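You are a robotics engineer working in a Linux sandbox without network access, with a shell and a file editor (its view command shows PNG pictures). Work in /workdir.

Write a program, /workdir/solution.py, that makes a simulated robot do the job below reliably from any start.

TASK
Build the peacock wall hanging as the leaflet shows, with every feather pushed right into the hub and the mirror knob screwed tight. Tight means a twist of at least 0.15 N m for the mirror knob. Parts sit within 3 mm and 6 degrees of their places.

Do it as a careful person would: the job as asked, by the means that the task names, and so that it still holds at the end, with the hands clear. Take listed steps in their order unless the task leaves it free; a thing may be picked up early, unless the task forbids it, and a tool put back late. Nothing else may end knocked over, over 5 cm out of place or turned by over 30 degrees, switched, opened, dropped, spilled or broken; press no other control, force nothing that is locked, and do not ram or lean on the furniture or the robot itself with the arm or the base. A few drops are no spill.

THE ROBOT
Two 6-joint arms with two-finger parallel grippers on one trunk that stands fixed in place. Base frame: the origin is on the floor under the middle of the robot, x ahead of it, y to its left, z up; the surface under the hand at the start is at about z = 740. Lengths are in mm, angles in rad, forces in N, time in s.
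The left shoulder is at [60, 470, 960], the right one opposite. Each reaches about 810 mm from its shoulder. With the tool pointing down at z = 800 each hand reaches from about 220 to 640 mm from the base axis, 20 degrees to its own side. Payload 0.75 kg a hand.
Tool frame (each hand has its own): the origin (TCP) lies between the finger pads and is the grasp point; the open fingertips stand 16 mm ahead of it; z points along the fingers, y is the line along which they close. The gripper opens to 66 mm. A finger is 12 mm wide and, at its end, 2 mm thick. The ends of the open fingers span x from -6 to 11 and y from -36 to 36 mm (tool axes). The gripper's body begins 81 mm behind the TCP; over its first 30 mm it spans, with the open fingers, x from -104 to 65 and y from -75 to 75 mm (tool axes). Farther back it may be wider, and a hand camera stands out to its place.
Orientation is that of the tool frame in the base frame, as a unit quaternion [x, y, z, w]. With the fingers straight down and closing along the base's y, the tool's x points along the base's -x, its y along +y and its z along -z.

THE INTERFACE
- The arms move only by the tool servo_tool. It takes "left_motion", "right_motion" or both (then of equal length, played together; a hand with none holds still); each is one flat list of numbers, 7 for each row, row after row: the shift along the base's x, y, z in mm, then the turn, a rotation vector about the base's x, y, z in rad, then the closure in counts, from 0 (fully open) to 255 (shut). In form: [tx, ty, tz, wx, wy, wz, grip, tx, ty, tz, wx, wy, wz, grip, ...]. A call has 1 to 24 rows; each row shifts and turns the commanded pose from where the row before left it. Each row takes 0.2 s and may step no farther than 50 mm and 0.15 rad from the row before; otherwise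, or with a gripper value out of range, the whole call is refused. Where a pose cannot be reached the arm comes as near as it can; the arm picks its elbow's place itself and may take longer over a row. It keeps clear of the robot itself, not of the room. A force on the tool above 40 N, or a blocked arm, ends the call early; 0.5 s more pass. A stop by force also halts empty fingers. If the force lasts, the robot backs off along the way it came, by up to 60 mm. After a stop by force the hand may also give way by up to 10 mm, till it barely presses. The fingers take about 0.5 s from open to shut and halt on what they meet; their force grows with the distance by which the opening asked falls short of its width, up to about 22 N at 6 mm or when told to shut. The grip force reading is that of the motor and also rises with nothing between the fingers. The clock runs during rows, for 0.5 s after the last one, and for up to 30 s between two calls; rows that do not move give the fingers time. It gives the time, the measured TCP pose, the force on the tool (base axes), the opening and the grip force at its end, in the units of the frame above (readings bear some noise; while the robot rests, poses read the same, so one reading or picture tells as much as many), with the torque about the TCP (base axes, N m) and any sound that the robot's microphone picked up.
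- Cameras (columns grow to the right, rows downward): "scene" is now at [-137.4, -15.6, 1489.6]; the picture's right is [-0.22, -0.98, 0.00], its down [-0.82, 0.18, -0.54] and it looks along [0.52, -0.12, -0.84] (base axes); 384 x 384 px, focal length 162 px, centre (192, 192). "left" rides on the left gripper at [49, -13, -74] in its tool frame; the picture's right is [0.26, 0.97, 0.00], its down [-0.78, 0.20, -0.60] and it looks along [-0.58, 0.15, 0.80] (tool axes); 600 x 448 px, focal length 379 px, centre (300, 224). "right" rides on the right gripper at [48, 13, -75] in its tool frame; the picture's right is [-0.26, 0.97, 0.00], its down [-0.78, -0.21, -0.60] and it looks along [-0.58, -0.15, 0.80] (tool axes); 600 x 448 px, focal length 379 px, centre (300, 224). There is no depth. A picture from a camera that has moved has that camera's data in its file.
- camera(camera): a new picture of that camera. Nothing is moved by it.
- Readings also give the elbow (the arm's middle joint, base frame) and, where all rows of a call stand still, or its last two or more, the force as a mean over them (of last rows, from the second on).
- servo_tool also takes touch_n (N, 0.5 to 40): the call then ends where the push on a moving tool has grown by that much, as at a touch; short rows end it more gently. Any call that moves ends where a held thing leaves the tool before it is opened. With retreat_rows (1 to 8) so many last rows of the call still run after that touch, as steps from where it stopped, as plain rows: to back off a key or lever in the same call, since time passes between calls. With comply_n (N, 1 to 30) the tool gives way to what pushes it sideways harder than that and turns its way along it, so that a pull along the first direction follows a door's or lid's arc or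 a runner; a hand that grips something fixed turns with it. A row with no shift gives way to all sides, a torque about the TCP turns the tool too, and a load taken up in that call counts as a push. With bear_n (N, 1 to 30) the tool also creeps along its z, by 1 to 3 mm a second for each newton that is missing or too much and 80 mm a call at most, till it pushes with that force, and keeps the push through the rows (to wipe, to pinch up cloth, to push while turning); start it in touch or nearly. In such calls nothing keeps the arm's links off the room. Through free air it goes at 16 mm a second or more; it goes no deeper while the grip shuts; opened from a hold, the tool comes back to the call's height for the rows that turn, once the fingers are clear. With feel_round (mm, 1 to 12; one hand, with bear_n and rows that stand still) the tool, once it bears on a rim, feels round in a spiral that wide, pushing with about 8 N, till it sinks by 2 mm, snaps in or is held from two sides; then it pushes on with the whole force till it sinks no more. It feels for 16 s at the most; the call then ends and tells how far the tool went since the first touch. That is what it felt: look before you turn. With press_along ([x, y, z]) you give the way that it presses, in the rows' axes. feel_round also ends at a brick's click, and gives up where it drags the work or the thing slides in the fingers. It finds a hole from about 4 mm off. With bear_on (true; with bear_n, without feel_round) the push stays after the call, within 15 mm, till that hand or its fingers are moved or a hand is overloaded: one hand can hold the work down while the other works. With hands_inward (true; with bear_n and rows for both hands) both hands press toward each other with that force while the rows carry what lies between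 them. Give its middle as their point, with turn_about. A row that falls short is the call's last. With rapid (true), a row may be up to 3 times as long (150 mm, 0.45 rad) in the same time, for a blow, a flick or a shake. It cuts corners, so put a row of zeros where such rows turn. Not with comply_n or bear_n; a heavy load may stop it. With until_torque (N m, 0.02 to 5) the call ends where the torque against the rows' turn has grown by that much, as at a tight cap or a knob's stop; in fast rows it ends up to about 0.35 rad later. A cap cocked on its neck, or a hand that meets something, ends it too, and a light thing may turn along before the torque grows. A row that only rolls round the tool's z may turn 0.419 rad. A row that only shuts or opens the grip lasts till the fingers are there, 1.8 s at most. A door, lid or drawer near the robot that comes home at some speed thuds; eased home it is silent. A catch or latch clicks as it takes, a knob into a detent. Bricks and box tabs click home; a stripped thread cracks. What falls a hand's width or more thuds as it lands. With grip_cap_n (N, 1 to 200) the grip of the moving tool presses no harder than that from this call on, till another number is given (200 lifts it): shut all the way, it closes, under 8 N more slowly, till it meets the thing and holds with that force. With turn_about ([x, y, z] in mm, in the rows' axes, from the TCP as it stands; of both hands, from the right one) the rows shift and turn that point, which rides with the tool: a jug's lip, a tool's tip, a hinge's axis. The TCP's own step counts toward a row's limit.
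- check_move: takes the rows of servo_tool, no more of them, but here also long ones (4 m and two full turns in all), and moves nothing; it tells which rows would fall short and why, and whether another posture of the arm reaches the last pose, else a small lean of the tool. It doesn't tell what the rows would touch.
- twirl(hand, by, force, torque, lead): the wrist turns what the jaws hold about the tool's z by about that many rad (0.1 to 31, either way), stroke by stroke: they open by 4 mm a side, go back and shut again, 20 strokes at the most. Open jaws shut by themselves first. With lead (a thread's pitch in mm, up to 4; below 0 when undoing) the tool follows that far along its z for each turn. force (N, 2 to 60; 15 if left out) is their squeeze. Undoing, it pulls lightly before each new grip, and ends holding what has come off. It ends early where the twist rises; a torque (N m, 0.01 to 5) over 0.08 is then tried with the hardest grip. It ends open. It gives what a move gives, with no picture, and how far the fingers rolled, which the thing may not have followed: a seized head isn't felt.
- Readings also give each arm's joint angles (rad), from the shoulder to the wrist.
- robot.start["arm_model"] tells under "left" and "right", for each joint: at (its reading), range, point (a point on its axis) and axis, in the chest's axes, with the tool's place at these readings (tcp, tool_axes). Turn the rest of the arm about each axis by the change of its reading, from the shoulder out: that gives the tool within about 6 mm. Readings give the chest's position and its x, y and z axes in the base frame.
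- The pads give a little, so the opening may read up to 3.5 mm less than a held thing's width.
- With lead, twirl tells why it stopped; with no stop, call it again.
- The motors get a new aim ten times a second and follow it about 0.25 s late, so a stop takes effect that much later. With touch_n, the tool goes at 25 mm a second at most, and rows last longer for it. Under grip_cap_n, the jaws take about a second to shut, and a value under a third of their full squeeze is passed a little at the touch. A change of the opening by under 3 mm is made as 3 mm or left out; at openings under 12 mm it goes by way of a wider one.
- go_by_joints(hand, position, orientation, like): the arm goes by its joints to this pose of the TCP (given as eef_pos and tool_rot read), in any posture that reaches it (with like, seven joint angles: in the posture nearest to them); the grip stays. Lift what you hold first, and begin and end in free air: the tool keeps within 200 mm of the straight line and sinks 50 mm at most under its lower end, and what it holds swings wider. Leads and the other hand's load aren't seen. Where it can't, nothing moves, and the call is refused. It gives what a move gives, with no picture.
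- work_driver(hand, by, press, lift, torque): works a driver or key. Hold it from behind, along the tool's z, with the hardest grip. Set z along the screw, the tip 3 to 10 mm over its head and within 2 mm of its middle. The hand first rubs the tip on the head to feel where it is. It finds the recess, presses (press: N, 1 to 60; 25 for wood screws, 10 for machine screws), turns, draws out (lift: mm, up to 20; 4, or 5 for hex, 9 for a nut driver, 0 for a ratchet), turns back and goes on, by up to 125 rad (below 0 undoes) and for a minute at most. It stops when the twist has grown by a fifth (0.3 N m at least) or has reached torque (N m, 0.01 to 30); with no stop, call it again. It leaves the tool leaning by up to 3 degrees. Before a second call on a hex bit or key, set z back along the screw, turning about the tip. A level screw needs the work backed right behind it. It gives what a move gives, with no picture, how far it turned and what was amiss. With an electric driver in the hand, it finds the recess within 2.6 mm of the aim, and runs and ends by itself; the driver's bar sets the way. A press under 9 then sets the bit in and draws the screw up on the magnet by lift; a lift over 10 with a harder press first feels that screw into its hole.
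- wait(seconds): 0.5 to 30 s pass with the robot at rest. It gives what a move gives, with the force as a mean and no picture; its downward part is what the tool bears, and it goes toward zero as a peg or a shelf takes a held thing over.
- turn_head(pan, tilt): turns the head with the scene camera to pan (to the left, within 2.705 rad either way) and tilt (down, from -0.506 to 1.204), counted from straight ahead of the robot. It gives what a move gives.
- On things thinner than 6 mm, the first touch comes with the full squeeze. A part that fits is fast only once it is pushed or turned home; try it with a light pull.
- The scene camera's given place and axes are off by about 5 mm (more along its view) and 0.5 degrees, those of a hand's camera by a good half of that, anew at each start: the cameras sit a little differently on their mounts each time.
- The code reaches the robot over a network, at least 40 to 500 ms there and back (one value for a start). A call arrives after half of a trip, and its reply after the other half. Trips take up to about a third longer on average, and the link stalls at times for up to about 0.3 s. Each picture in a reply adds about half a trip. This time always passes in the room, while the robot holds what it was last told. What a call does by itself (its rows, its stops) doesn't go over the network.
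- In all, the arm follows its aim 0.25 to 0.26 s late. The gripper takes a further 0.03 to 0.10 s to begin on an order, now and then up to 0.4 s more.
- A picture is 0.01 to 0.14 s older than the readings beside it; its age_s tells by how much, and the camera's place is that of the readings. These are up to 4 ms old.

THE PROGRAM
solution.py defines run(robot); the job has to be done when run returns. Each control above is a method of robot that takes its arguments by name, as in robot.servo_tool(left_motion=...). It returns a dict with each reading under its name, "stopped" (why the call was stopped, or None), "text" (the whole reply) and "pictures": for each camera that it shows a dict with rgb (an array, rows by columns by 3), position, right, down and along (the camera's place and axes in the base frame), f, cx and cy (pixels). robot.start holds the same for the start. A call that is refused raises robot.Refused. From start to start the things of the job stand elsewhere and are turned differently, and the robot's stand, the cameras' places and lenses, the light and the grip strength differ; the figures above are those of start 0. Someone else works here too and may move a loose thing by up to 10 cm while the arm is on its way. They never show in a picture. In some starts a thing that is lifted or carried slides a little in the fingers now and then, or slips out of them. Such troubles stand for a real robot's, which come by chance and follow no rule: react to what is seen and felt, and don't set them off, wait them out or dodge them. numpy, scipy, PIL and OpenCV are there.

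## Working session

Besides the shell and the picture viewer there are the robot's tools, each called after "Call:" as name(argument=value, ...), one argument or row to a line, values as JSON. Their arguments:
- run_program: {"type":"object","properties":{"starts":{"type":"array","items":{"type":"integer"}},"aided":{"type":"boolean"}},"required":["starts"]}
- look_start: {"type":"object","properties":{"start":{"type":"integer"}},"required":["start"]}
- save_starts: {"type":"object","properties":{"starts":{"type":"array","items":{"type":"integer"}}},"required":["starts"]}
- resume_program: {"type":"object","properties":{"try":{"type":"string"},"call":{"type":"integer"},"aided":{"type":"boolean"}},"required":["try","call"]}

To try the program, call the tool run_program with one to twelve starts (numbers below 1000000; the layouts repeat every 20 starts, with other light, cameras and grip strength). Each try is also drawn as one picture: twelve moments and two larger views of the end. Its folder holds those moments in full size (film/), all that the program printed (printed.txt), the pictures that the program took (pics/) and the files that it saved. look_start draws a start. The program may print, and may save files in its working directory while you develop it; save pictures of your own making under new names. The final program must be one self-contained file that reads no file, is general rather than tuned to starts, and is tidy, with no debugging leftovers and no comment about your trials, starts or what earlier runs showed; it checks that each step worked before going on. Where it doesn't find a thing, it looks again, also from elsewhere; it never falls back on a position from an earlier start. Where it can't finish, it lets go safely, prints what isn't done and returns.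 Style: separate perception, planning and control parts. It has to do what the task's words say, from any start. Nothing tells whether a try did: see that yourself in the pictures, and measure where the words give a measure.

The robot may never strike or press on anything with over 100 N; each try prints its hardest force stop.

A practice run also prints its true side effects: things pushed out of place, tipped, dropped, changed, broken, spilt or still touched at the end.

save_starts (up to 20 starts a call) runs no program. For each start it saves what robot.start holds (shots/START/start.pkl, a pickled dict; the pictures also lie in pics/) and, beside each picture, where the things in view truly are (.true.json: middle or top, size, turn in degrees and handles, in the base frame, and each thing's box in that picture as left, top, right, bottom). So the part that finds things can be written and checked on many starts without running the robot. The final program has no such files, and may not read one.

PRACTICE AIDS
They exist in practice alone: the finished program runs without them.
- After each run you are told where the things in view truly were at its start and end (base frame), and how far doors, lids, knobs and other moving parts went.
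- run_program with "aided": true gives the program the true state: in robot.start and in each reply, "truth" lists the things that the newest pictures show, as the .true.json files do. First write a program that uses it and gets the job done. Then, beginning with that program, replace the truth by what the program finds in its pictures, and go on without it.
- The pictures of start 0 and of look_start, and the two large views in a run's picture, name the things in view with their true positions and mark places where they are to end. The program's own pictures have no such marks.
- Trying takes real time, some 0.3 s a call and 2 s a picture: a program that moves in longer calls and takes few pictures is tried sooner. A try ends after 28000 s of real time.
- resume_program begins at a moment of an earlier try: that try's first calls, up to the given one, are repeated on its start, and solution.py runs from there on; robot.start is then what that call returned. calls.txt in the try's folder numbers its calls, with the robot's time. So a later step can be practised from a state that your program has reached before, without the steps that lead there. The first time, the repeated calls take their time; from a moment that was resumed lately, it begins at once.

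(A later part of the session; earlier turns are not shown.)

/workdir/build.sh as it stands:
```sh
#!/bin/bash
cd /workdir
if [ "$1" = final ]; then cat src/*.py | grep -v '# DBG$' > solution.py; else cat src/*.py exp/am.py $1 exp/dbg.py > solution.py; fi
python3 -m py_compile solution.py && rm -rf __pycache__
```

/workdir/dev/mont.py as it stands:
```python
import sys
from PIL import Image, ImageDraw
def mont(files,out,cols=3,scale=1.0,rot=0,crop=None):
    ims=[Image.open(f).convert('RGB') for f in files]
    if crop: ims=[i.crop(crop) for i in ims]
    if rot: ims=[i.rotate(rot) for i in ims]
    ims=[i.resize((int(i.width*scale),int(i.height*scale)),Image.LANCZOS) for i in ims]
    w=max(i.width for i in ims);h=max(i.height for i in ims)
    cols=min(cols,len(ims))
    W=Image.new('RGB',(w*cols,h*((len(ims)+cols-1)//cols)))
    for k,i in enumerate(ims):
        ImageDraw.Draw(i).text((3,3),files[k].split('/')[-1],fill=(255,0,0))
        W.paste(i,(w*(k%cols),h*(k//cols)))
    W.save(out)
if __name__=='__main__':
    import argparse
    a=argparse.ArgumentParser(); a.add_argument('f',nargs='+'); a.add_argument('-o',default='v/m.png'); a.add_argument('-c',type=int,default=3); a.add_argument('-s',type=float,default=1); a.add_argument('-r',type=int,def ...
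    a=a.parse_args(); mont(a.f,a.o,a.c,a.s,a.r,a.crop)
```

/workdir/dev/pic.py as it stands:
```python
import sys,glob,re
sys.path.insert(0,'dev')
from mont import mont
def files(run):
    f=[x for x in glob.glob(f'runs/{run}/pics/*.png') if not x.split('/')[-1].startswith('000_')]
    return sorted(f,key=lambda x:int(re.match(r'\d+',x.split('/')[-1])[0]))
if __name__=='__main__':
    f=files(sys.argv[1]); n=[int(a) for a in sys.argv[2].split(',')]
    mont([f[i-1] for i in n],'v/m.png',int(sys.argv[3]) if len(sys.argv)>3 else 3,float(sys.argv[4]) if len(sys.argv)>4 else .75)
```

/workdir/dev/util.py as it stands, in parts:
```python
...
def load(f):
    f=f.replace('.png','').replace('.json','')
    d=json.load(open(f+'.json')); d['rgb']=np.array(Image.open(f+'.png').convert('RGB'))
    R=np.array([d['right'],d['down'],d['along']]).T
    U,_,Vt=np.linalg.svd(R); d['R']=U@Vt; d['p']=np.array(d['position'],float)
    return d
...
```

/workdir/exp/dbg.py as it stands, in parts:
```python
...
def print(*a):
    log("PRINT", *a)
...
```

View /workdir/v/m.png

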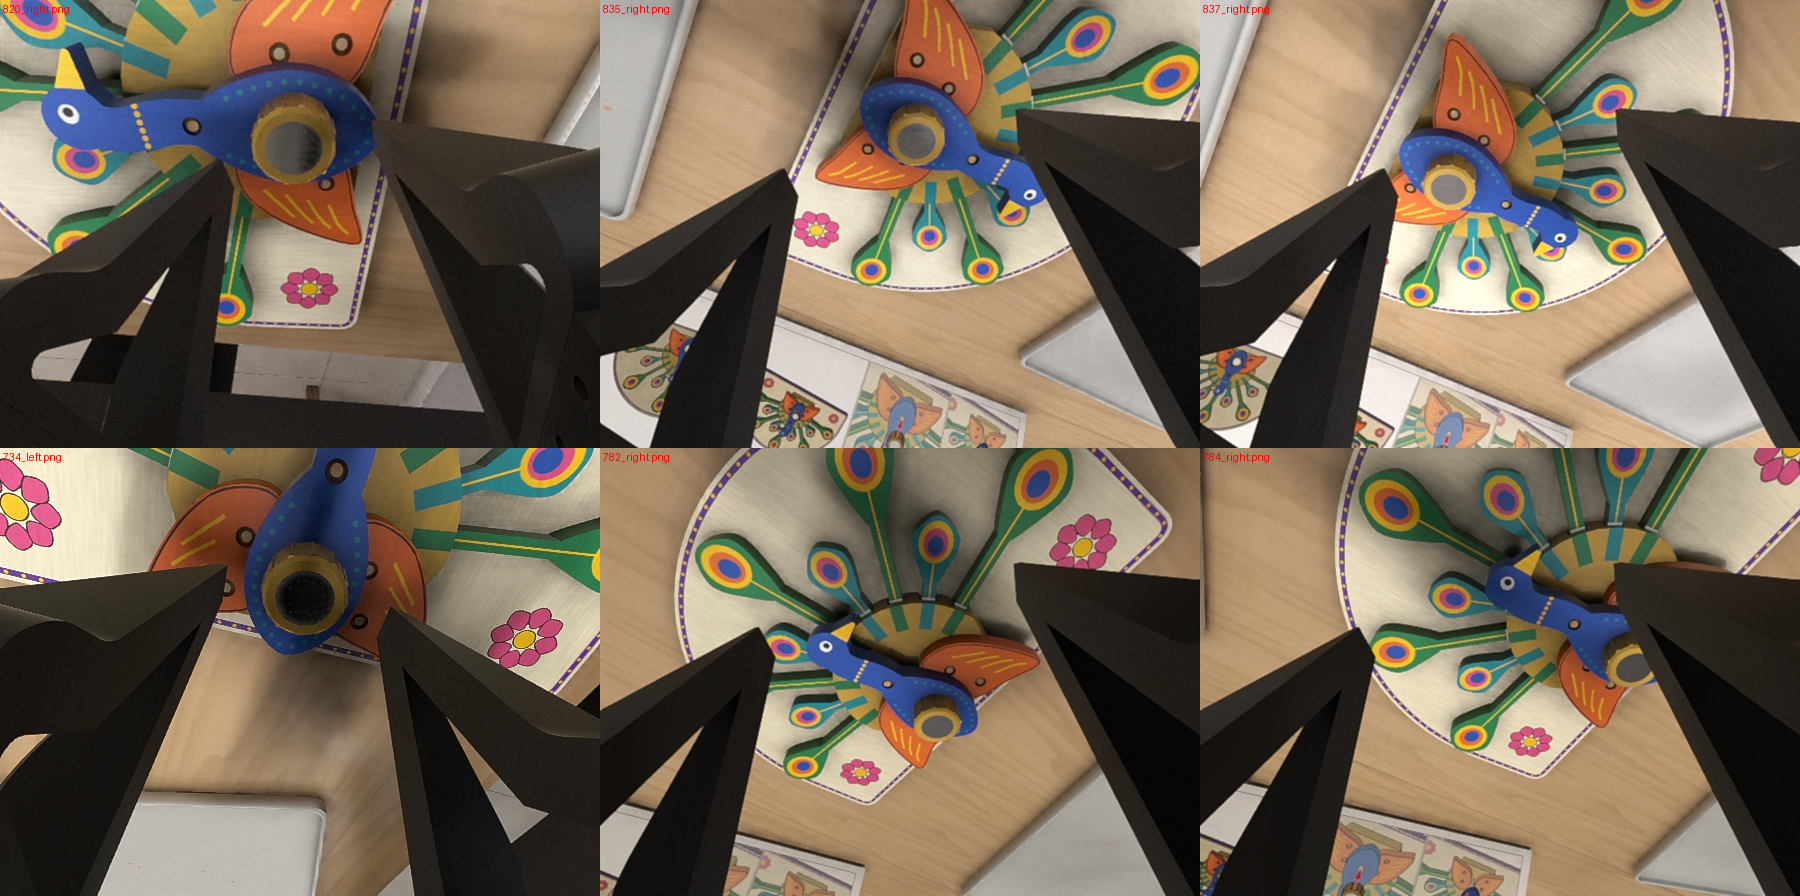

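View /workdir/runs/075_start12000/film.png

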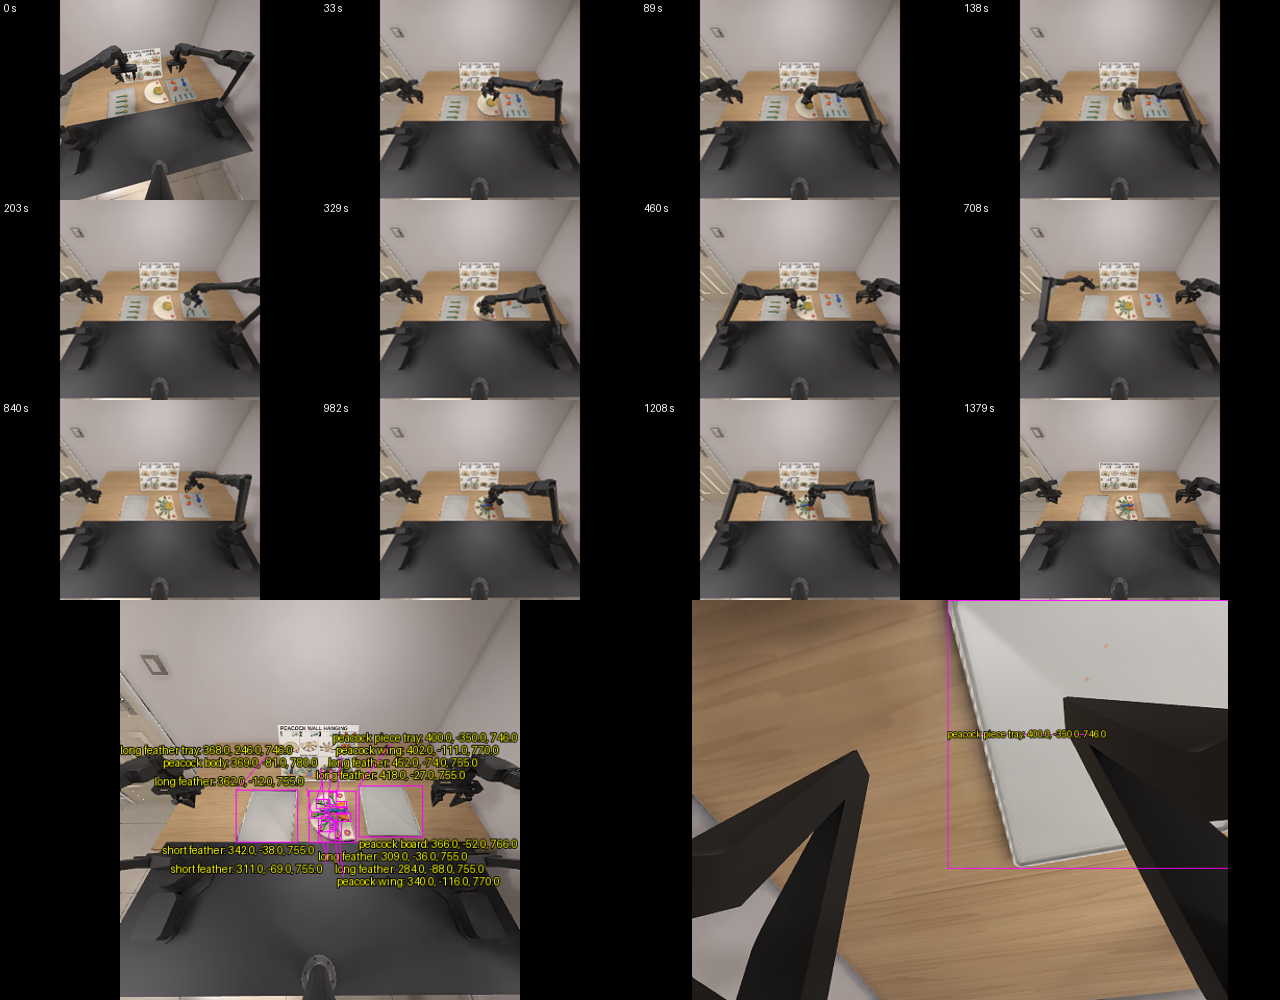

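Call:
run_program(
  starts=[13002,13004,13007,13009,13012,13013,13015,13018,13026,13039,13050,13056],
)

```text
start 13002: the program ran to its end; ended at 1331 s after 751 calls; force stops 0; side effects: none; picture: runs/076_start13002/film.png
truly, at the start (base frame, mm): peacock board middle [412.0, 76.0, 766.0], turned -15.0 degrees; long feather middle [276.0, 454.0, 750.0], turned -103.0 degrees; short feather middle [309.0, -177.0, 750.0], turned -56.0 degrees; long feather middle [333.0, 441.0, 750.0], turned -103.0 degrees; short feather middle [286.0, -234.0, 750.0], turned -7.0 degrees; long feather middle [389.0, 428.0, 750.0], turned -103.0 degrees; short feather middle [279.0, -290.0, 750.0], turned -7.0 degrees; long feather middle [446.0, 415.0, 750.0], turned -103.0 degrees; short feather middle [272.0, -345.0, 750.0], turned -7.0 degrees; long feather middle [502.0, 401.0, 750.0], turned -103.0 degrees; peacock wing middle [400.0, -206.0, 750.0], turned 151.0 degrees; peacock wing middle [488.0, -204.0, 750.0], turned 139.0 degrees; peacock body middle [449.0, -351.0, 750.0], turned -97.0 degrees; mirror knob middle [348.0, -337.0, 752.0], turned -97.0 degrees; long feather tray middle [389.0, 428.0, 746.0], turned -103.0 degrees; peacock piece tray middle [382.0, -274.0, 746.0], turned -97.0 degrees
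truly, at the end (base frame, mm): peacock board middle [359.0, 12.0, 766.0], turned -12.0 degrees; long feather middle [271.0, 2.0, 755.0], turned 157.0 degrees; short feather middle [342.0, 33.0, 755.0], turned 95.0 degrees; long feather middle [368.0, 51.0, 755.0], turned 76.0 degrees; short feather middle [384.0, 24.0, 755.0], turned 58.0 degrees; long feather middle [417.0, 20.0, 755.0], turned 37.0 degrees; short feather middle [411.0, -11.0, 755.0], turned 19.0 degrees; long feather middle [311.0, 45.0, 755.0], turned 116.0 degrees; short feather middle [302.0, 13.0, 755.0], turned 135.0 degrees; long feather middle [435.0, -34.0, 755.0], turned -2.0 degrees; peacock wing middle [315.0, -41.0, 770.0], turned -12.0 degrees; peacock wing middle [376.0, -55.0, 770.0], turned -12.0 degrees; peacock body middle [354.0, -18.0, 780.0], turned -13.0 degrees; mirror knob middle [347.0, -43.0, 792.0], turned -55.0 degrees; long feather tray middle [389.0, 428.0, 746.0], turned -103.0 degrees; peacock piece tray middle [382.0, -274.0, 746.0], turned -97.0 degrees
The peacock is built, and its knob is tight.

start 13004: the program ran to its end; ended at 1263 s after 659 calls; force stops 0; side effects: none; picture: runs/076_start13004/film.png
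truly, at the start (base frame, mm): peacock board middle [428.0, -32.0, 766.0], turned -25.0 degrees; long feather middle [332.0, 273.0, 750.0], turned -81.0 degrees; short feather middle [331.0, -268.0, 750.0], turned -84.0 degrees; long feather middle [389.0, 282.0, 750.0], turned -81.0 degrees; short feather middle [322.0, -327.0, 750.0], turned -5.0 degrees; long feather middle [446.0, 291.0, 750.0], turned -81.0 degrees; short feather middle [317.0, -382.0, 750.0], turned -5.0 degrees; long feather middle [504.0, 301.0, 750.0], turned -81.0 degrees; short feather middle [312.0, -438.0, 750.0], turned -5.0 degrees; long feather middle [561.0, 310.0, 750.0], turned -81.0 degrees; peacock wing middle [423.0, -291.0, 750.0], turned 63.0 degrees; peacock wing middle [519.0, -308.0, 750.0], turned -30.0 degrees; peacock body middle [490.0, -437.0, 750.0], turned -95.0 degrees; peacock piece tray middle [419.0, -363.0, 746.0], turned -95.0 degrees; long feather tray middle [446.0, 291.0, 746.0], turned -81.0 degrees; peacock leaflet middle [738.0, -48.0, 873.0], turned -88.0 degrees
truly, at the end (base frame, mm): peacock board middle [381.0, -79.0, 766.0], turned -26.0 degrees; long feather middle [293.0, -70.0, 755.0], turned 143.0 degrees; long feather middle [399.0, -43.0, 755.0], turned 64.0 degrees; long feather middle [443.0, -143.0, 755.0], turned -16.0 degrees; short feather middle [326.0, -67.0, 755.0], turned 123.0 degrees; long feather middle [341.0, -37.0, 755.0], turned 104.0 degrees; long feather middle [439.0, -85.0, 755.0], turned 24.0 degrees; peacock wing middle [326.0, -121.0, 770.0], turned -25.0 degrees; peacock wing middle [382.0, -149.0, 770.0], turned -26.0 degrees; peacock body middle [369.0, -107.0, 780.0], turned -26.0 degrees; peacock piece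 tray middle [419.0, -363.0, 746.0], turned -95.0 degrees; long feather tray middle [446.0, 291.0, 746.0], turned -81.0 degrees
Setback: the long feather is not where it was
The peacock is built, and its knob is tight.

start 13007: the program ran to its end; ended at 2640 s after 1301 calls; force stops 0; side effects: none; picture: runs/076_start13007/film.png
truly, at the start (base frame, mm): peacock board middle [492.0, -14.0, 766.0], turned 173.0 degrees; long feather middle [370.0, 341.0, 750.0], turned -96.0 degrees; short feather middle [411.0, -282.0, 750.0], turned -3.0 degrees; long feather middle [428.0, 336.0, 750.0], turned -96.0 degrees; short feather middle [408.0, -338.0, 750.0], turned -3.0 degrees; long feather middle [486.0, 330.0, 750.0], turned -96.0 degrees; short feather middle [405.0, -394.0, 750.0], turned -3.0 degrees; long feather middle [543.0, 324.0, 750.0], turned -96.0 degrees; short feather middle [402.0, -450.0, 750.0], turned -3.0 degrees; long feather middle [719.0, 305.0, 745.0], turned -126.0 degrees; peacock wing middle [494.0, -283.0, 750.0], turned 159.0 degrees; peacock wing middle [588.0, -279.0, 750.0], turned -116.0 degrees; peacock body middle [579.0, -443.0, 750.0], turned -93.0 degrees; mirror knob middle [477.0, -436.0, 752.0], turned -93.0 degrees; peacock piece tray middle [507.0, -371.0, 746.0], turned -93.0 degrees
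truly, at the end (base frame, mm): peacock board middle [405.0, -22.0, 766.0], turned 174.0 degrees; long feather middle [457.0, -49.0, 755.0], turned -57.0 degrees; short feather middle [351.0, -3.0, 755.0], turned -156.0 degrees; long feather middle [326.0, 17.0, 755.0], turned -176.0 degrees; short feather middle [426.0, -40.0, 755.0], turned -76.0 degrees; long feather middle [400.0, -62.0, 755.0], turned -97.0 degrees; short feather middle [382.0, -35.0, 755.0], turned -116.0 degrees; long feather middle [492.0, -2.0, 755.0], turned -17.0 degrees; short feather middle [461.0, -16.0, 755.0], turned -38.0 degrees; long feather middle [349.0, -36.0, 755.0], turned -136.0 degrees; peacock wing middle [443.0, 36.0, 770.0], turned 174.0 degrees; peacock wing middle [381.0, 43.0, 770.0], turned 173.0 degrees; peacock body middle [407.0, 8.0, 780.0], turned 173.0 degrees; mirror knob middle [412.0, 34.0, 792.0], turned -93.0 degrees; peacock piece tray middle [507.0, -371.0, 746.0], turned -93.0 degrees; long feather tray middle [486.0, 330.0, 746.0], turned -96.0 degrees
Setback: the fingers missed the long feather
Setback: the fingers missed the long feather
Setback: the fingers missed the long feather
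Setback: the fingers missed the long feather
Setback: the fingers missed the long feather
Setback: the fingers missed the long feather
Setback: the fingers missed the long feather
Setback: the fingers did not get round the long feather
Setback: the fingers missed the long feather
Setback: the fingers missed the long feather
Setback: the seat is out of reach with this grasp
Setback: stopped in row 4 (right hand): the held thing left the tool; the commanded pose is now the measured one
The peacock is built, and its knob is tight.

start 13009: the program ran to its end; ended at 1338 s after 730 calls; force stops 0; side effects: none; picture: runs/076_start13009/film.png
truly, at the start (base frame, mm): peacock board middle [397.0, -26.0, 766.0], turned 168.0 degrees; long feather middle [276.0, 405.0, 750.0], turned -98.0 degrees; short feather middle [291.0, -228.0, 750.0], turned 169.0 degrees; long feather middle [334.0, 398.0, 750.0], turned -98.0 degrees; short feather middle [282.0, -275.0, 750.0], turned 0.0 degrees; long feather middle [391.0, 390.0, 750.0], turned -98.0 degrees; short feather middle [282.0, -331.0, 750.0], turned 0.0 degrees; long feather middle [449.0, 382.0, 750.0], turned -98.0 degrees; short feather middle [283.0, -387.0, 750.0], turned 0.0 degrees; long feather middle [634.0, 363.0, 745.0], turned -101.0 degrees; peacock wing middle [407.0, -301.0, 750.0], turned 90.0 degrees; peacock wing middle [473.0, -227.0, 750.0], turned 83.0 degrees; peacock body middle [459.0, -369.0, 750.0], turned -90.0 degrees; mirror knob middle [357.0, -368.0, 752.0], turned -90.0 degrees; peacock piece tray middle [382.0, -302.0, 746.0], turned -90.0 degrees; long feather tray middle [391.0, 390.0, 746.0], turned -98.0 degrees
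truly, at the end (base frame, mm): peacock board middle [358.0, 15.0, 766.0], turned 171.0 degrees; long feather middle [351.0, -24.0, 755.0], turned -100.0 degrees; short feather middle [305.0, 37.0, 755.0], turned -159.0 degrees; long feather middle [301.0, 5.0, 755.0], turned -140.0 degrees; short feather middle [334.0, 4.0, 755.0], turned -120.0 degrees; long feather middle [410.0, -14.0, 755.0], turned -59.0 degrees; short feather middle [415.0, 19.0, 755.0], turned -38.0 degrees; long feather middle [280.0, 59.0, 755.0], turned 180.0 degrees; short feather middle [377.0, -3.0, 755.0], turned -80.0 degrees; long feather middle [446.0, 31.0, 755.0], turned -20.0 degrees; peacock wing middle [399.0, 71.0, 770.0], turned 171.0 degrees; peacock wing middle [338.0, 82.0, 770.0], turned 170.0 degrees; peacock body middle [362.0, 45.0, 780.0], turned 171.0 degrees; mirror knob middle [367.0, 72.0, 792.0], turned -120.0 degrees; long feather tray middle [391.0, 390.0, 746.0], turned -98.0 degrees; peacock piece tray middle [382.0, -302.0, 746.0], turned -90.0 degrees
Setback: the short feather is not where it was
Setback: a pose is out of reach
Setback: stopped in row 4 (right hand): the held thing left the tool; the commanded pose is now the measured one
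Setback: stopped in row 4 (right hand): the held thing left the tool; the commanded pose is now the measured one
The peacock is built, and its knob is tight.

start 13012: the program ran to its end; ended at 1589 s after 856 calls; force stops 0; side effects: none; picture: runs/076_start13012/film.png
truly, at the start (base frame, mm): peacock board middle [510.0, -46.0, 766.0], turned -169.0 degrees; long feather middle [364.0, 259.0, 750.0], turned -86.0 degrees; short feather middle [410.0, -251.0, 750.0], turned 164.0 degrees; long feather middle [422.0, 263.0, 750.0], turned -86.0 degrees; short feather middle [395.0, -316.0, 750.0], turned 158.0 degrees; long feather middle [480.0, 267.0, 750.0], turned -86.0 degrees; short feather middle [406.0, -385.0, 750.0], turned -5.0 degrees; long feather middle [537.0, 271.0, 750.0], turned -86.0 degrees; short feather middle [401.0, -440.0, 750.0], turned -5.0 degrees; long feather middle [736.0, 340.0, 745.0], turned -136.0 degrees; peacock wing middle [477.0, -317.0, 750.0], turned -4.0 degrees; peacock wing middle [602.0, -361.0, 750.0], turned -171.0 degrees; peacock body middle [578.0, -439.0, 750.0], turned -95.0 degrees; peacock piece tray middle [508.0, -365.0, 746.0], turned -95.0 degrees; long feather tray middle [480.0, 267.0, 746.0], turned -86.0 degrees
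truly, at the end (base frame, mm): peacock board middle [378.0, 5.0, 766.0], turned -164.0 degrees; long feather middle [436.0, 1.0, 755.0], turned -34.0 degrees; short feather middle [404.0, -4.0, 755.0], turned -53.0 degrees; long feather middle [450.0, 57.0, 755.0], turned 5.0 degrees; short feather middle [322.0, 2.0, 755.0], turned -132.0 degrees; long feather middle [290.0, 9.0, 755.0], turned -152.0 degrees; long feather middle [332.0, -30.0, 755.0], turned -113.0 degrees; short feather middle [428.0, 32.0, 755.0], turned -14.0 degrees; long feather middle [389.0, -33.0, 755.0], turned -74.0 degrees; peacock wing middle [391.0, 73.0, 770.0], turned -164.0 degrees; peacock wing middle [331.0, 56.0, 770.0], turned -164.0 degrees; peacock body middle [369.0, 34.0, 780.0], turned -164.0 degrees; mirror knob middle [363.0, 60.0, 792.0], turned -95.0 degrees; peacock piece tray middle [508.0, -365.0, 746.0], turned -95.0 degrees; long feather tray middle [480.0, 267.0, 746.0], turned -86.0 degrees
Setback: the short feather is not where it was
The peacock is built, and its knob is tight.

start 13013: the program ran to its end; ended at 1641 s after 839 calls; force stops 0; side effects: none; picture: runs/076_start13013/film.png
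truly, at the start (base frame, mm): peacock board middle [379.0, -107.0, 766.0], turned -166.0 degrees; long feather middle [259.0, 271.0, 750.0], turned -98.0 degrees; short feather middle [312.0, -330.0, 750.0], turned 151.0 degrees; long feather middle [317.0, 264.0, 750.0], turned -98.0 degrees; short feather middle [292.0, -383.0, 750.0], turned 2.0 degrees; long feather middle [374.0, 256.0, 750.0], turned -98.0 degrees; short feather middle [294.0, -439.0, 750.0], turned 2.0 degrees; long feather middle [432.0, 248.0, 750.0], turned -98.0 degrees; short feather middle [296.0, -495.0, 750.0], turned 2.0 degrees; long feather middle [489.0, 241.0, 750.0], turned -98.0 degrees; peacock wing middle [407.0, -320.0, 750.0], turned 2.0 degrees; peacock wing middle [480.0, -405.0, 750.0], turned -74.0 degrees; peacock body middle [472.0, -472.0, 750.0], turned -88.0 degrees; mirror knob middle [369.0, -475.0, 752.0], turned -88.0 degrees; peacock piece tray middle [393.0, -408.0, 746.0], turned -88.0 degrees; long feather tray middle [374.0, 256.0, 746.0], turned -98.0 degrees
truly, at the end (base frame, mm): peacock board middle [367.0, -8.0, 766.0], turned -171.0 degrees; long feather middle [317.0, -37.0, 755.0], turned -121.0 degrees; short feather middle [419.0, 13.0, 755.0], turned -23.0 degrees; long feather middle [373.0, -47.0, 755.0], turned -82.0 degrees; short feather middle [391.0, -20.0, 755.0], turned -62.0 degrees; long feather middle [445.0, 35.0, 755.0], turned 0.0 degrees; short feather middle [347.0, -27.0, 755.0], turned -103.0 degrees; long feather middle [280.0, 8.0, 755.0], turned -160.0 degrees; short feather middle [311.0, -4.0, 755.0], turned -141.0 degrees; long feather middle [424.0, -19.0, 755.0], turned -41.0 degrees; peacock wing middle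 [388.0, 58.0, 770.0], turned -171.0 degrees; peacock wing middle [327.0, 49.0, 770.0], turned -171.0 degrees; peacock body middle [361.0, 22.0, 780.0], turned -172.0 degrees; mirror knob middle [358.0, 48.0, 792.0], turned -93.0 degrees; peacock piece tray middle [393.0, -408.0, 746.0], turned -88.0 degrees; long feather tray middle [374.0, 256.0, 746.0], turned -98.0 degrees
Setback: the board is not where it was
Setback: the seat is out of reach with this grasp
The peacock is built, and its knob is tight.

start 13015: the program ran to its end; ended at 1646 s after 722 calls; force stops 0; side effects: none; picture: runs/076_start13015/film.png
truly, at the start (base frame, mm): peacock board middle [456.0, 67.0, 766.0], turned -90.0 degrees; long feather middle [346.0, 400.0, 750.0], turned -91.0 degrees; short feather middle [381.0, -195.0, 750.0], turned 29.0 degrees; long feather middle [404.0, 399.0, 750.0], turned -91.0 degrees; short feather middle [397.0, -244.0, 750.0], turned 2.0 degrees; long feather middle [462.0, 397.0, 750.0], turned -91.0 degrees; short feather middle [399.0, -300.0, 750.0], turned 2.0 degrees; long feather middle [520.0, 396.0, 750.0], turned -91.0 degrees; short feather middle [400.0, -356.0, 750.0], turned 2.0 degrees; long feather middle [687.0, 409.0, 745.0], turned -85.0 degrees; peacock wing middle [478.0, -218.0, 750.0], turned 29.0 degrees; peacock wing middle [562.0, -178.0, 750.0], turned 70.0 degrees; peacock body middle [576.0, -335.0, 750.0], turned -88.0 degrees; peacock piece tray middle [498.0, -270.0, 746.0], turned -88.0 degrees
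truly, at the end (base frame, mm): peacock board middle [367.0, 33.0, 766.0], turned -89.0 degrees; long feather middle [407.0, 33.0, 755.0], turned 1.0 degrees; short feather middle [353.0, 88.0, 755.0], turned 61.0 degrees; long feather middle [386.0, 87.0, 755.0], turned 40.0 degrees; short feather middle [382.0, 12.0, 755.0], turned -18.0 degrees; long feather middle [388.0, -21.0, 755.0], turned -38.0 degrees; short feather middle [381.0, 55.0, 755.0], turned 21.0 degrees; long feather middle [336.0, 116.0, 755.0], turned 79.0 degrees; short feather middle [355.0, -22.0, 755.0], turned -58.0 degrees; long feather middle [339.0, -51.0, 755.0], turned -78.0 degrees; peacock wing middle [304.0, 63.0, 770.0], turned -89.0 degrees; peacock wing middle [306.0, 1.0, 770.0], turned -88.0 degrees; peacock body middle [337.0, 32.0, 780.0], turned -89.0 degrees; mirror knob middle [310.0, 32.0, 792.0], turned 135.0 degrees; long feather tray middle [462.0, 397.0, 746.0], turned -91.0 degrees; peacock piece tray middle [498.0, -270.0, 746.0], turned -88.0 degrees
The peacock is built, and its knob is tight.

start 13018: the program ran to its end; ended at 1423 s after 802 calls; force stops 0; side effects: none; picture: runs/076_start13018/film.png
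truly, at the start (base frame, mm): peacock board middle [472.0, -3.0, 766.0], turned -94.0 degrees; long feather middle [371.0, 335.0, 750.0], turned -87.0 degrees; short feather middle [396.0, -218.0, 750.0], turned -1.0 degrees; long feather middle [429.0, 338.0, 750.0], turned -87.0 degrees; short feather middle [395.0, -274.0, 750.0], turned -1.0 degrees; long feather middle [487.0, 340.0, 750.0], turned -87.0 degrees; short feather middle [394.0, -330.0, 750.0], turned -1.0 degrees; long feather middle [545.0, 343.0, 750.0], turned -87.0 degrees; short feather middle [393.0, -386.0, 750.0], turned -1.0 degrees; long feather middle [698.0, 411.0, 745.0], turned -101.0 degrees; peacock wing middle [503.0, -218.0, 750.0], turned -14.0 degrees; peacock wing middle [594.0, -258.0, 750.0], turned -91.0 degrees; peacock body middle [570.0, -372.0, 750.0], turned -91.0 degrees; long feather tray middle [487.0, 340.0, 746.0], turned -87.0 degrees; peacock piece tray middle [494.0, -303.0, 746.0], turned -91.0 degrees
truly, at the end (base frame, mm): peacock board middle [360.0, 48.0, 766.0], turned -92.0 degrees; long feather middle [400.0, 46.0, 755.0], turned -3.0 degrees; short feather middle [349.0, 104.0, 755.0], turned 60.0 degrees; long feather middle [383.0, 101.0, 755.0], turned 37.0 degrees; short feather middle [375.0, 25.0, 755.0], turned -22.0 degrees; long feather middle [378.0, -9.0, 755.0], turned -44.0 degrees; short feather middle [378.0, 69.0, 755.0], turned 18.0 degrees; long feather middle [332.0, 133.0, 755.0], turned 80.0 degrees; short feather middle [345.0, -8.0, 755.0], turned -64.0 degrees; long feather middle [327.0, -35.0, 755.0], turned -83.0 degrees; peacock wing middle [300.0, 81.0, 770.0], turned -92.0 degrees; peacock wing middle [297.0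, 19.0, 770.0], turned -91.0 degrees; peacock body middle [330.0, 48.0, 780.0], turned -92.0 degrees; mirror knob middle [304.0, 50.0, 792.0], turned -114.0 degrees; long feather tray middle [487.0, 340.0, 746.0], turned -87.0 degrees; peacock piece tray middle [494.0, -303.0, 746.0], turned -91.0 degrees
Setback: stopped in row 20 (right hand): the held thing left the tool; the commanded pose is now the measured one
Setback: the short feather is not where it was
Setback: the fingers did not get round the long feather
The peacock is built, and its knob is tight.

start 13026: the program ran to its end; ended at 1394 s after 842 calls; force stops 0; side effects: none; picture: runs/076_start13026/film.png
truly, at the start (base frame, mm): peacock board middle [502.0, 119.0, 766.0], turned -164.0 degrees; long feather middle [365.0, 491.0, 750.0], turned -98.0 degrees; short feather middle [403.0, -134.0, 750.0], turned -2.0 degrees; long feather middle [422.0, 483.0, 750.0], turned -98.0 degrees; short feather middle [400.0, -190.0, 750.0], turned -2.0 degrees; long feather middle [479.0, 475.0, 750.0], turned -98.0 degrees; short feather middle [398.0, -246.0, 750.0], turned -2.0 degrees; long feather middle [537.0, 467.0, 750.0], turned -98.0 degrees; short feather middle [396.0, -302.0, 750.0], turned -2.0 degrees; long feather middle [707.0, 431.0, 745.0], turned 45.0 degrees; peacock wing middle [489.0, -127.0, 750.0], turned -64.0 degrees; peacock wing middle [573.0, -210.0, 750.0], turned 80.0 degrees; peacock body middle [573.0, -292.0, 750.0], turned -92.0 degrees; mirror knob middle [471.0, -287.0, 752.0], turned -92.0 degrees; peacock piece tray middle [499.0, -222.0, 746.0], turned -92.0 degrees; long feather tray middle [479.0, 475.0, 746.0], turned -98.0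 degrees
truly, at the end (base frame, mm): peacock board middle [425.0, 135.0, 766.0], turned -159.0 degrees; long feather middle [382.0, 96.0, 755.0], turned -108.0 degrees; short feather middle [451.0, 128.0, 755.0], turned -48.0 degrees; long feather middle [439.0, 98.0, 755.0], turned -68.0 degrees; long feather middle [335.0, 132.0, 755.0], turned -148.0 degrees; short feather middle [369.0, 126.0, 755.0], turned -127.0 degrees; long feather middle [492.0, 194.0, 755.0], turned 11.0 degrees; short feather middle [471.0, 167.0, 755.0], turned -9.0 degrees; long feather middle [482.0, 136.0, 755.0], turned -29.0 degrees; peacock wing middle [431.0, 204.0, 770.0], turned -158.0 degrees; peacock wing middle [373.0, 181.0, 770.0], turned -159.0 degrees; peacock body middle [412.0, 163.0, 780.0], turned -159.0 degrees; mirror knob middle [404.0, 188.0, 792.0], turned 65.0 degrees; long feather tray middle [479.0, 475.0, 746.0], turned -98.0 degrees; peacock piece tray middle [499.0, -222.0, 746.0], turned -92.0 degrees
The peacock is built, and its knob is tight.

start 13039: the program ran to its end; ended at 1288 s after 728 calls; force stops 0; side effects: none; picture: runs/076_start13039/film.png
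truly, at the start (base frame, mm): peacock board middle [496.0, -16.0, 766.0], turned -6.0 degrees; long feather middle [367.0, 312.0, 750.0], turned -87.0 degrees; short feather middle [381.0, -281.0, 750.0], turned 3.0 degrees; long feather middle [425.0, 315.0, 750.0], turned -87.0 degrees; short feather middle [384.0, -340.0, 750.0], turned 162.0 degrees; long feather middle [483.0, 319.0, 750.0], turned -87.0 degrees; short feather middle [387.0, -393.0, 750.0], turned 3.0 degrees; long feather middle [541.0, 322.0, 750.0], turned -87.0 degrees; short feather middle [391.0, -449.0, 750.0], turned 3.0 degrees; long feather middle [742.0, 288.0, 745.0], turned 136.0 degrees; peacock wing middle [494.0, -309.0, 750.0], turned -87.0 degrees; peacock wing middle [584.0, -255.0, 750.0], turned -162.0 degrees; peacock body middle [566.0, -422.0, 750.0], turned -87.0 degrees; long feather tray middle [483.0, 318.0, 746.0], turned -87.0 degrees; peacock piece tray middle [486.0, -359.0, 746.0], turned -87.0 degrees
truly, at the end (base frame, mm): peacock board middle [400.0, -102.0, 766.0], turned -17.0 degrees; long feather middle [311.0, -106.0, 755.0], turned 152.0 degrees; short feather middle [342.0, -99.0, 755.0], turned 134.0 degrees; long feather middle [458.0, -100.0, 755.0], turned 31.0 degrees; long feather middle [353.0, -67.0, 755.0], turned 114.0 degrees; long feather middle [410.0, -64.0, 755.0], turned 75.0 degrees; short feather middle [382.0, -81.0, 755.0], turned 95.0 degrees; long feather middle [470.0, -157.0, 755.0], turned -9.0 degrees; peacock wing middle [351.0, -152.0, 770.0], turned -18.0 degrees; peacock body middle [391.0, -132.0, 780.0], turned -18.0 degrees; peacock piece tray middle [483.0, -368.0, 746.0], turned -86.0 degrees; long feather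 tray middle [483.0, 319.0, 746.0], turned -87.0 degrees
The peacock is built, and its knob is tight.

start 13050: the program ran to its end; ended at 1494 s after 747 calls; force stops 0; side effects: none; picture: runs/076_start13050/film.png
truly, at the start (base frame, mm): peacock board middle [421.0, -4.0, 766.0], turned 162.0 degrees; long feather middle [299.0, 315.0, 750.0], turned -87.0 degrees; short feather middle [329.0, -242.0, 750.0], turned 167.0 degrees; long feather middle [357.0, 318.0, 750.0], turned -87.0 degrees; short feather middle [341.0, -320.0, 750.0], turned -3.0 degrees; long feather middle [415.0, 321.0, 750.0], turned -87.0 degrees; short feather middle [338.0, -375.0, 750.0], turned -3.0 degrees; long feather middle [472.0, 324.0, 750.0], turned -87.0 degrees; short feather middle [336.0, -431.0, 750.0], turned -3.0 degrees; long feather middle [671.0, 310.0, 745.0], turned -130.0 degrees; peacock wing middle [434.0, -290.0, 750.0], turned -73.0 degrees; peacock wing middle [527.0, -267.0, 750.0], turned 23.0 degrees; peacock body middle [513.0, -422.0, 750.0], turned -93.0 degrees; mirror knob middle [411.0, -417.0, 752.0], turned -93.0 degrees; long feather tray middle [415.0, 321.0, 746.0], turned -87.0 degrees; peacock piece tray middle [439.0, -352.0, 746.0], turned -93.0 degrees
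truly, at the end (base frame, mm): peacock board middle [356.0, 28.0, 766.0], turned 163.0 degrees; long feather middle [298.0, 25.0, 755.0], turned -147.0 degrees; short feather middle [413.0, 23.0, 755.0], turned -47.0 degrees; long feather middle [444.0, 32.0, 755.0], turned -27.0 degrees; short feather middle [371.0, 7.0, 755.0], turned -89.0 degrees; long feather middle [343.0, -10.0, 755.0], turned -108.0 degrees; short feather middle [330.0, 19.0, 755.0], turned -125.0 degrees; long feather middle [283.0, 81.0, 755.0], turned 173.0 degrees; short feather middle [306.0, 56.0, 755.0], turned -165.0 degrees; long feather middle [401.0, -8.0, 755.0], turned -68.0 degrees; peacock wing middle [404.0, 78.0, 770.0], turned 162.0 degrees; peacock wing middle [344.0, 96.0, 770.0], turned 163.0 degrees; peacock body middle [363.0, 57.0, 780.0], turned 163.0 degrees; mirror knob middle [372.0, 83.0, 791.0], turned -90.0 degrees; peacock piece tray middle [439.0, -352.0, 746.0], turned -93.0 degrees; long feather tray middle [415.0, 321.0, 746.0], turned -87.0 degrees
The peacock is built, and its knob is tight.

start 13056: the program ran to its end; ended at 2189 s after 1232 calls; force stops 0; side effects: none; picture: runs/076_start13056/film.png
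truly, at the start (base frame, mm): peacock board middle [504.0, 96.0, 766.0], turned 170.0 degrees; long feather middle [379.0, 388.0, 750.0], turned -90.0 degrees; short feather middle [395.0, -176.0, 750.0], turned 3.0 degrees; long feather middle [437.0, 388.0, 750.0], turned -90.0 degrees; short feather middle [398.0, -231.0, 750.0], turned 3.0 degrees; long feather middle [495.0, 387.0, 750.0], turned -90.0 degrees; short feather middle [401.0, -287.0, 750.0], turned 3.0 degrees; long feather middle [553.0, 387.0, 750.0], turned -90.0 degrees; short feather middle [405.0, -343.0, 750.0], turned 3.0 degrees; long feather middle [704.0, 461.0, 745.0], turned -130.0 degrees; peacock wing middle [513.0, -243.0, 750.0], turned 122.0 degrees; peacock wing middle [596.0, -201.0, 750.0], turned -87.0 degrees; peacock body middle [580.0, -316.0, 750.0], turned -87.0 degrees; long feather tray middle [495.0, 387.0, 746.0], turned -90.0 degrees; peacock piece tray middle [500.0, -254.0, 746.0], turned -87.0 degrees
truly, at the end (base frame, mm): peacock board middle [374.0, 15.0, 766.0], turned -179.0 degrees; long feather middle [290.0, 43.0, 755.0], turned -169.0 degrees; short feather middle [429.0, 28.0, 755.0], turned -31.0 degrees; long feather middle [375.0, -26.0, 755.0], turned -89.0 degrees; short feather middle [397.0, 0.0, 755.0], turned -68.0 degrees; long feather middle [429.0, -4.0, 755.0], turned -49.0 degrees; short feather middle [353.0, -1.0, 755.0], turned -107.0 degrees; long feather middle [320.0, -6.0, 755.0], turned -129.0 degrees; short feather middle [318.0, 27.0, 755.0], turned -149.0 degrees; long feather middle [457.0, 46.0, 755.0], turned -10.0 degrees; peacock wing middle [404.0, 77.0, 770.0], turned -180.0 degrees; peacock wing middle [342.0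, 76.0, 770.0], turned -179.0 degrees; peacock body middle [372.0, 46.0, 780.0], turned -180.0 degrees; mirror knob middle [373.0, 72.0, 792.0], turned -102.0 degrees; long feather tray middle [495.0, 387.0, 746.0], turned -90.0 degrees; peacock piece tray middle [500.0, -254.0, 746.0], turned -87.0 degrees
Setback: the left wing does not go in
Setback: the left wing does not go in
Setback: the left wing does not go in
Setback: the seat is out of reach with this grasp
Setback: stopped in row 1 (left hand): the held thing left the tool; the commanded pose is now the measured one
The peacock is built, and its knob is tight.
```

```bash
cd /workdir && cat > /tmp/e76.txt <<'E'
13002: B 359 12 766 -12; L 271 2 755 157; S 342 33 755 95; L 368 51 755 76; S 384 24 755 58; L 417 20 755 37; S 411 -11 755 19; L 311 45 755 116; S 302 13 755 135; L 435 -34 755 -2; W 315 -41 770 -12; W 376 -55 770 -12; Y 354 -18 780 -13; K 347 -43 792 -55
13004: B 381 -79 766 -26; L 293 -70 755 143; L 399 -43 755 64; L 443 -143 755 -16; S 326 -67 755 123; L 341 -37 755 104; L 439 -85 755 24; W 326 -121 770 -25; W 382 -149 770 -26; Y 369 -107 780 -26
13007: B 405 -22 766 174; L 457 -49 755 -57; S 351 -3 755 -156; L 326 17 755 -176; S 426 -40 755 -76; L 400 -62 755 -97; S 382 -35 755 -116; L 492 -2 755 -17; S 461 -16 755 -38; L 349 -36 755 -136; W 443 36 770 174; W 381 43 770 173; Y 407 8 780 173; K 412 34 792 -93
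13009: B 358 15 766 171; L 351 -24 755 -100; S 305 37 755 -159; L 301 5 755 -140; S 334 4 755 -120; L 410 -14 755 -59; S 415 19 755 -38; L 280 59 755 180; S 377 -3 755 -80; L 446 31 755 -20; W 399 71 770 171; W 338 82 770 170; Y 362 45 780 171; K 367 72 792 -120
13012: B 378 5 766 -164; L 436 1 755 -34; S 404 -4 755 -53; L 450 57 755 5; S 322 2 755 -132; L 290 9 755 -152; L 332 -30 755 -113; S 428 32 755 -14; L 389 -33 755 -74; W 391 73 770 -164; W 331 56 770 -164; Y 369 34 780 -164; K 363 60 792 -95
13013: B 367 -8 766 -171; L 317 -37 755 -121; S 419 13 755 -23; L 373 -47 755 -82; S 391 -20 755 -62; L 445 35 755 0; S 347 -27 755 -103; L 280 8 755 -160; S 311 -4 755 -141; L 424 -19 755 -41; W 388 58 770 -171; W 327 49 770 -171; Y 361 22 780 -172; K 358 48 792 -93
13015: B 367 33 766 -89; L 407 33 755 1; S 353 88 755 61; L 386 87 755 40; S 382 12 755 -18; L 388 -21 755 -38; S 381 55 755 21; L 336 116 755 79; S 355 -22 755 -58; L 339 -51 755 -78; W 304 63 770 -89; W 306 1 770 -88; Y 337 32 780 -89; K 310 32 792 135
13018: B 360 48 766 -92; L 400 46 755 -3; S 349 104 755 60; L 383 101 755 37; S 375 25 755 -22; L 378 -9 755 -44; S 378 69 755 18; L 332 133 755 80; S 345 -8 755 -64; L 327 -35 755 -83; W 300 81 770 -92; W 297 19 770 -91; Y 330 48 780 -92; K 304 50 792 -114
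13026: B 425 135 766 -159; L 382 96 755 -108; S 451 128 755 -48; L 439 98 755 -68; L 335 132 755 -148; S 369 126 755 -127; L 492 194 755 11; S 471 167 755 -9; L 482 136 755 -29; W 431 204 770 -158; W 373 181 770 -159; Y 412 163 780 -159; K 404 188 792 65
13039: B 400 -102 766 -17; L 311 -106 755 152; S 342 -99 755 134; L 458 -100 755 31; L 353 -67 755 114; L 410 -64 755 75; S 382 -81 755 95; L 470 -157 755 -9; W 351 -152 770 -18; Y 391 -132 780 -18
13050: B 356 28 766 163; L 298 25 755 -147; S 413 23 755 -47; L 444 32 755 -27; S 371 7 755 -89; L 343 -10 755 -108; S 330 19 755 -125; L 283 81 755 173; S 306 56 755 -165; L 401 -8 755 -68; W 404 78 770 162; W 344 96 770 163; Y 363 57 780 163; K 372 83 791 -90
13056: B 374 15 766 -179; L 290 43 755 -169; S 429 28 755 -31; L 375 -26 755 -89; S 397 0 755 -68; L 429 -4 755 -49; S 353 -1 755 -107; L 320 -6 755 -129; S 318 27 755 -149; L 457 46 755 -10; W 404 77 770 -180; W 342 76 770 -179; Y 372 46 780 -180; K 373 72 792 -102
E
python3 dev/ver.py text /tmp/e76.txt; python3 - <<'E'
import sys,os
sys.path.insert(0,'/workdir/dev'); os.chdir('/workdir')
from pic import files
from mont import mont
fs=[]
for r in ('13004','13012','13026','13039'): fs+=files('076_start'+r)[-2:]
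print(fs)
mont(fs,'v/m.png',4,0.8)
E
```

```text
13002 seen 13 missing [] max 2.3 mm 3 deg
13004 seen 9 missing [0, 1, 2, 12] max 0.8 mm 1 deg
13007 seen 13 missing [] max 1.4 mm 2 deg
13009 seen 13 missing [] max 1.7 mm 1 deg
13012 seen 12 missing [1] max 2.2 mm 2 deg
13013 seen 13 missing [] max 1.1 mm 2 deg
13015 seen 13 missing [] max 1.0 mm 2 deg
13018 seen 13 missing [] max 2.1 mm 2 deg
13026 seen 12 missing [1] max 1.6 mm 2 deg
13039 seen 9 missing [0, 1, 9, 12] max 2.0 mm 2 deg
13050 seen 13 missing [] max 1.8 mm 2 deg
13056 seen 13 missing [] max 1.1 mm 2 deg
['runs/076_start13004/pics/713_right.png', 'runs/076_start13004/pics/715_right.png', 'runs/076_start13012/pics/916_left.png', 'runs/076_start13012/pics/918_left.png', 'runs/076_start13026/pics/899_left.png', 'runs/076_start13026/pics/901_left.png', 'runs/076_start13039/pics/783_right.png', 'runs/076_start13039/pics/785_right.png']
```

View /workdir/v/m.png

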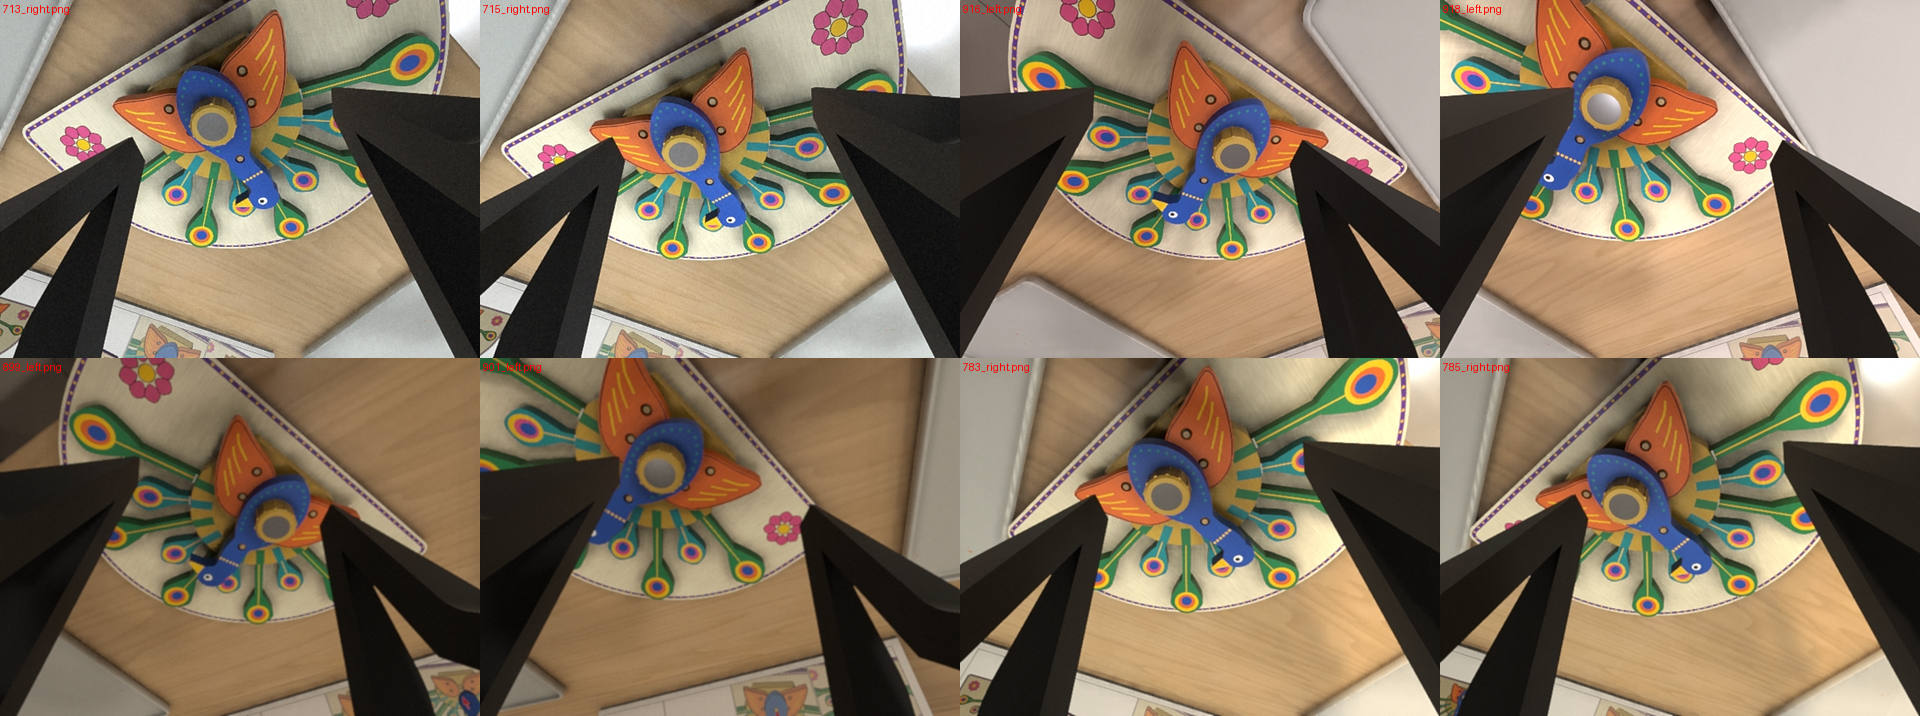

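```bash
cd /workdir && python3 - <<'E'
import sys,os,json
sys.path.insert(0,'/workdir/dev'); os.chdir('/workdir')
from pic import files
from mont import mont
import numpy as np
fs=files('076_start13007')
sel=[]
for f in fs:
    j=json.load(open(f.replace('.png','.json')))
    p=j.get('position')
    if p and p[0]>560 and p[1]>200 and p[2]<900: sel.append((f,p))
print(len(fs),len(sel))
print([(os.path.basename(f)[:4],[round(x) for x in p]) for f,p in sel][:60])
mont([f for f,p in sel][:24],'v/m.png',6,0.52)
E
```

```text
371 3
[('629_', [695, 358, 872]), ('763_', [695, 357, 872]), ('768_', [693, 348, 863])]
```

View /workdir/v/m.png

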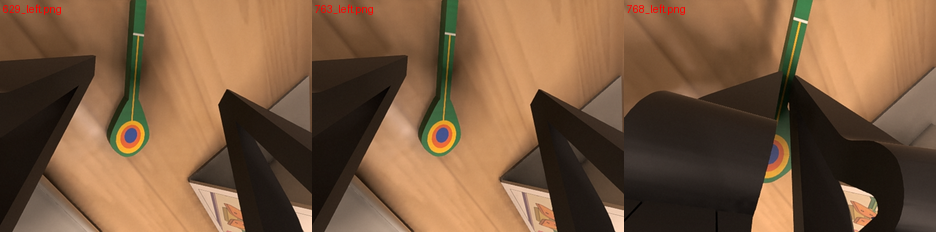

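```bash
cd /workdir && ./build.sh
```

```text
(no output)
```

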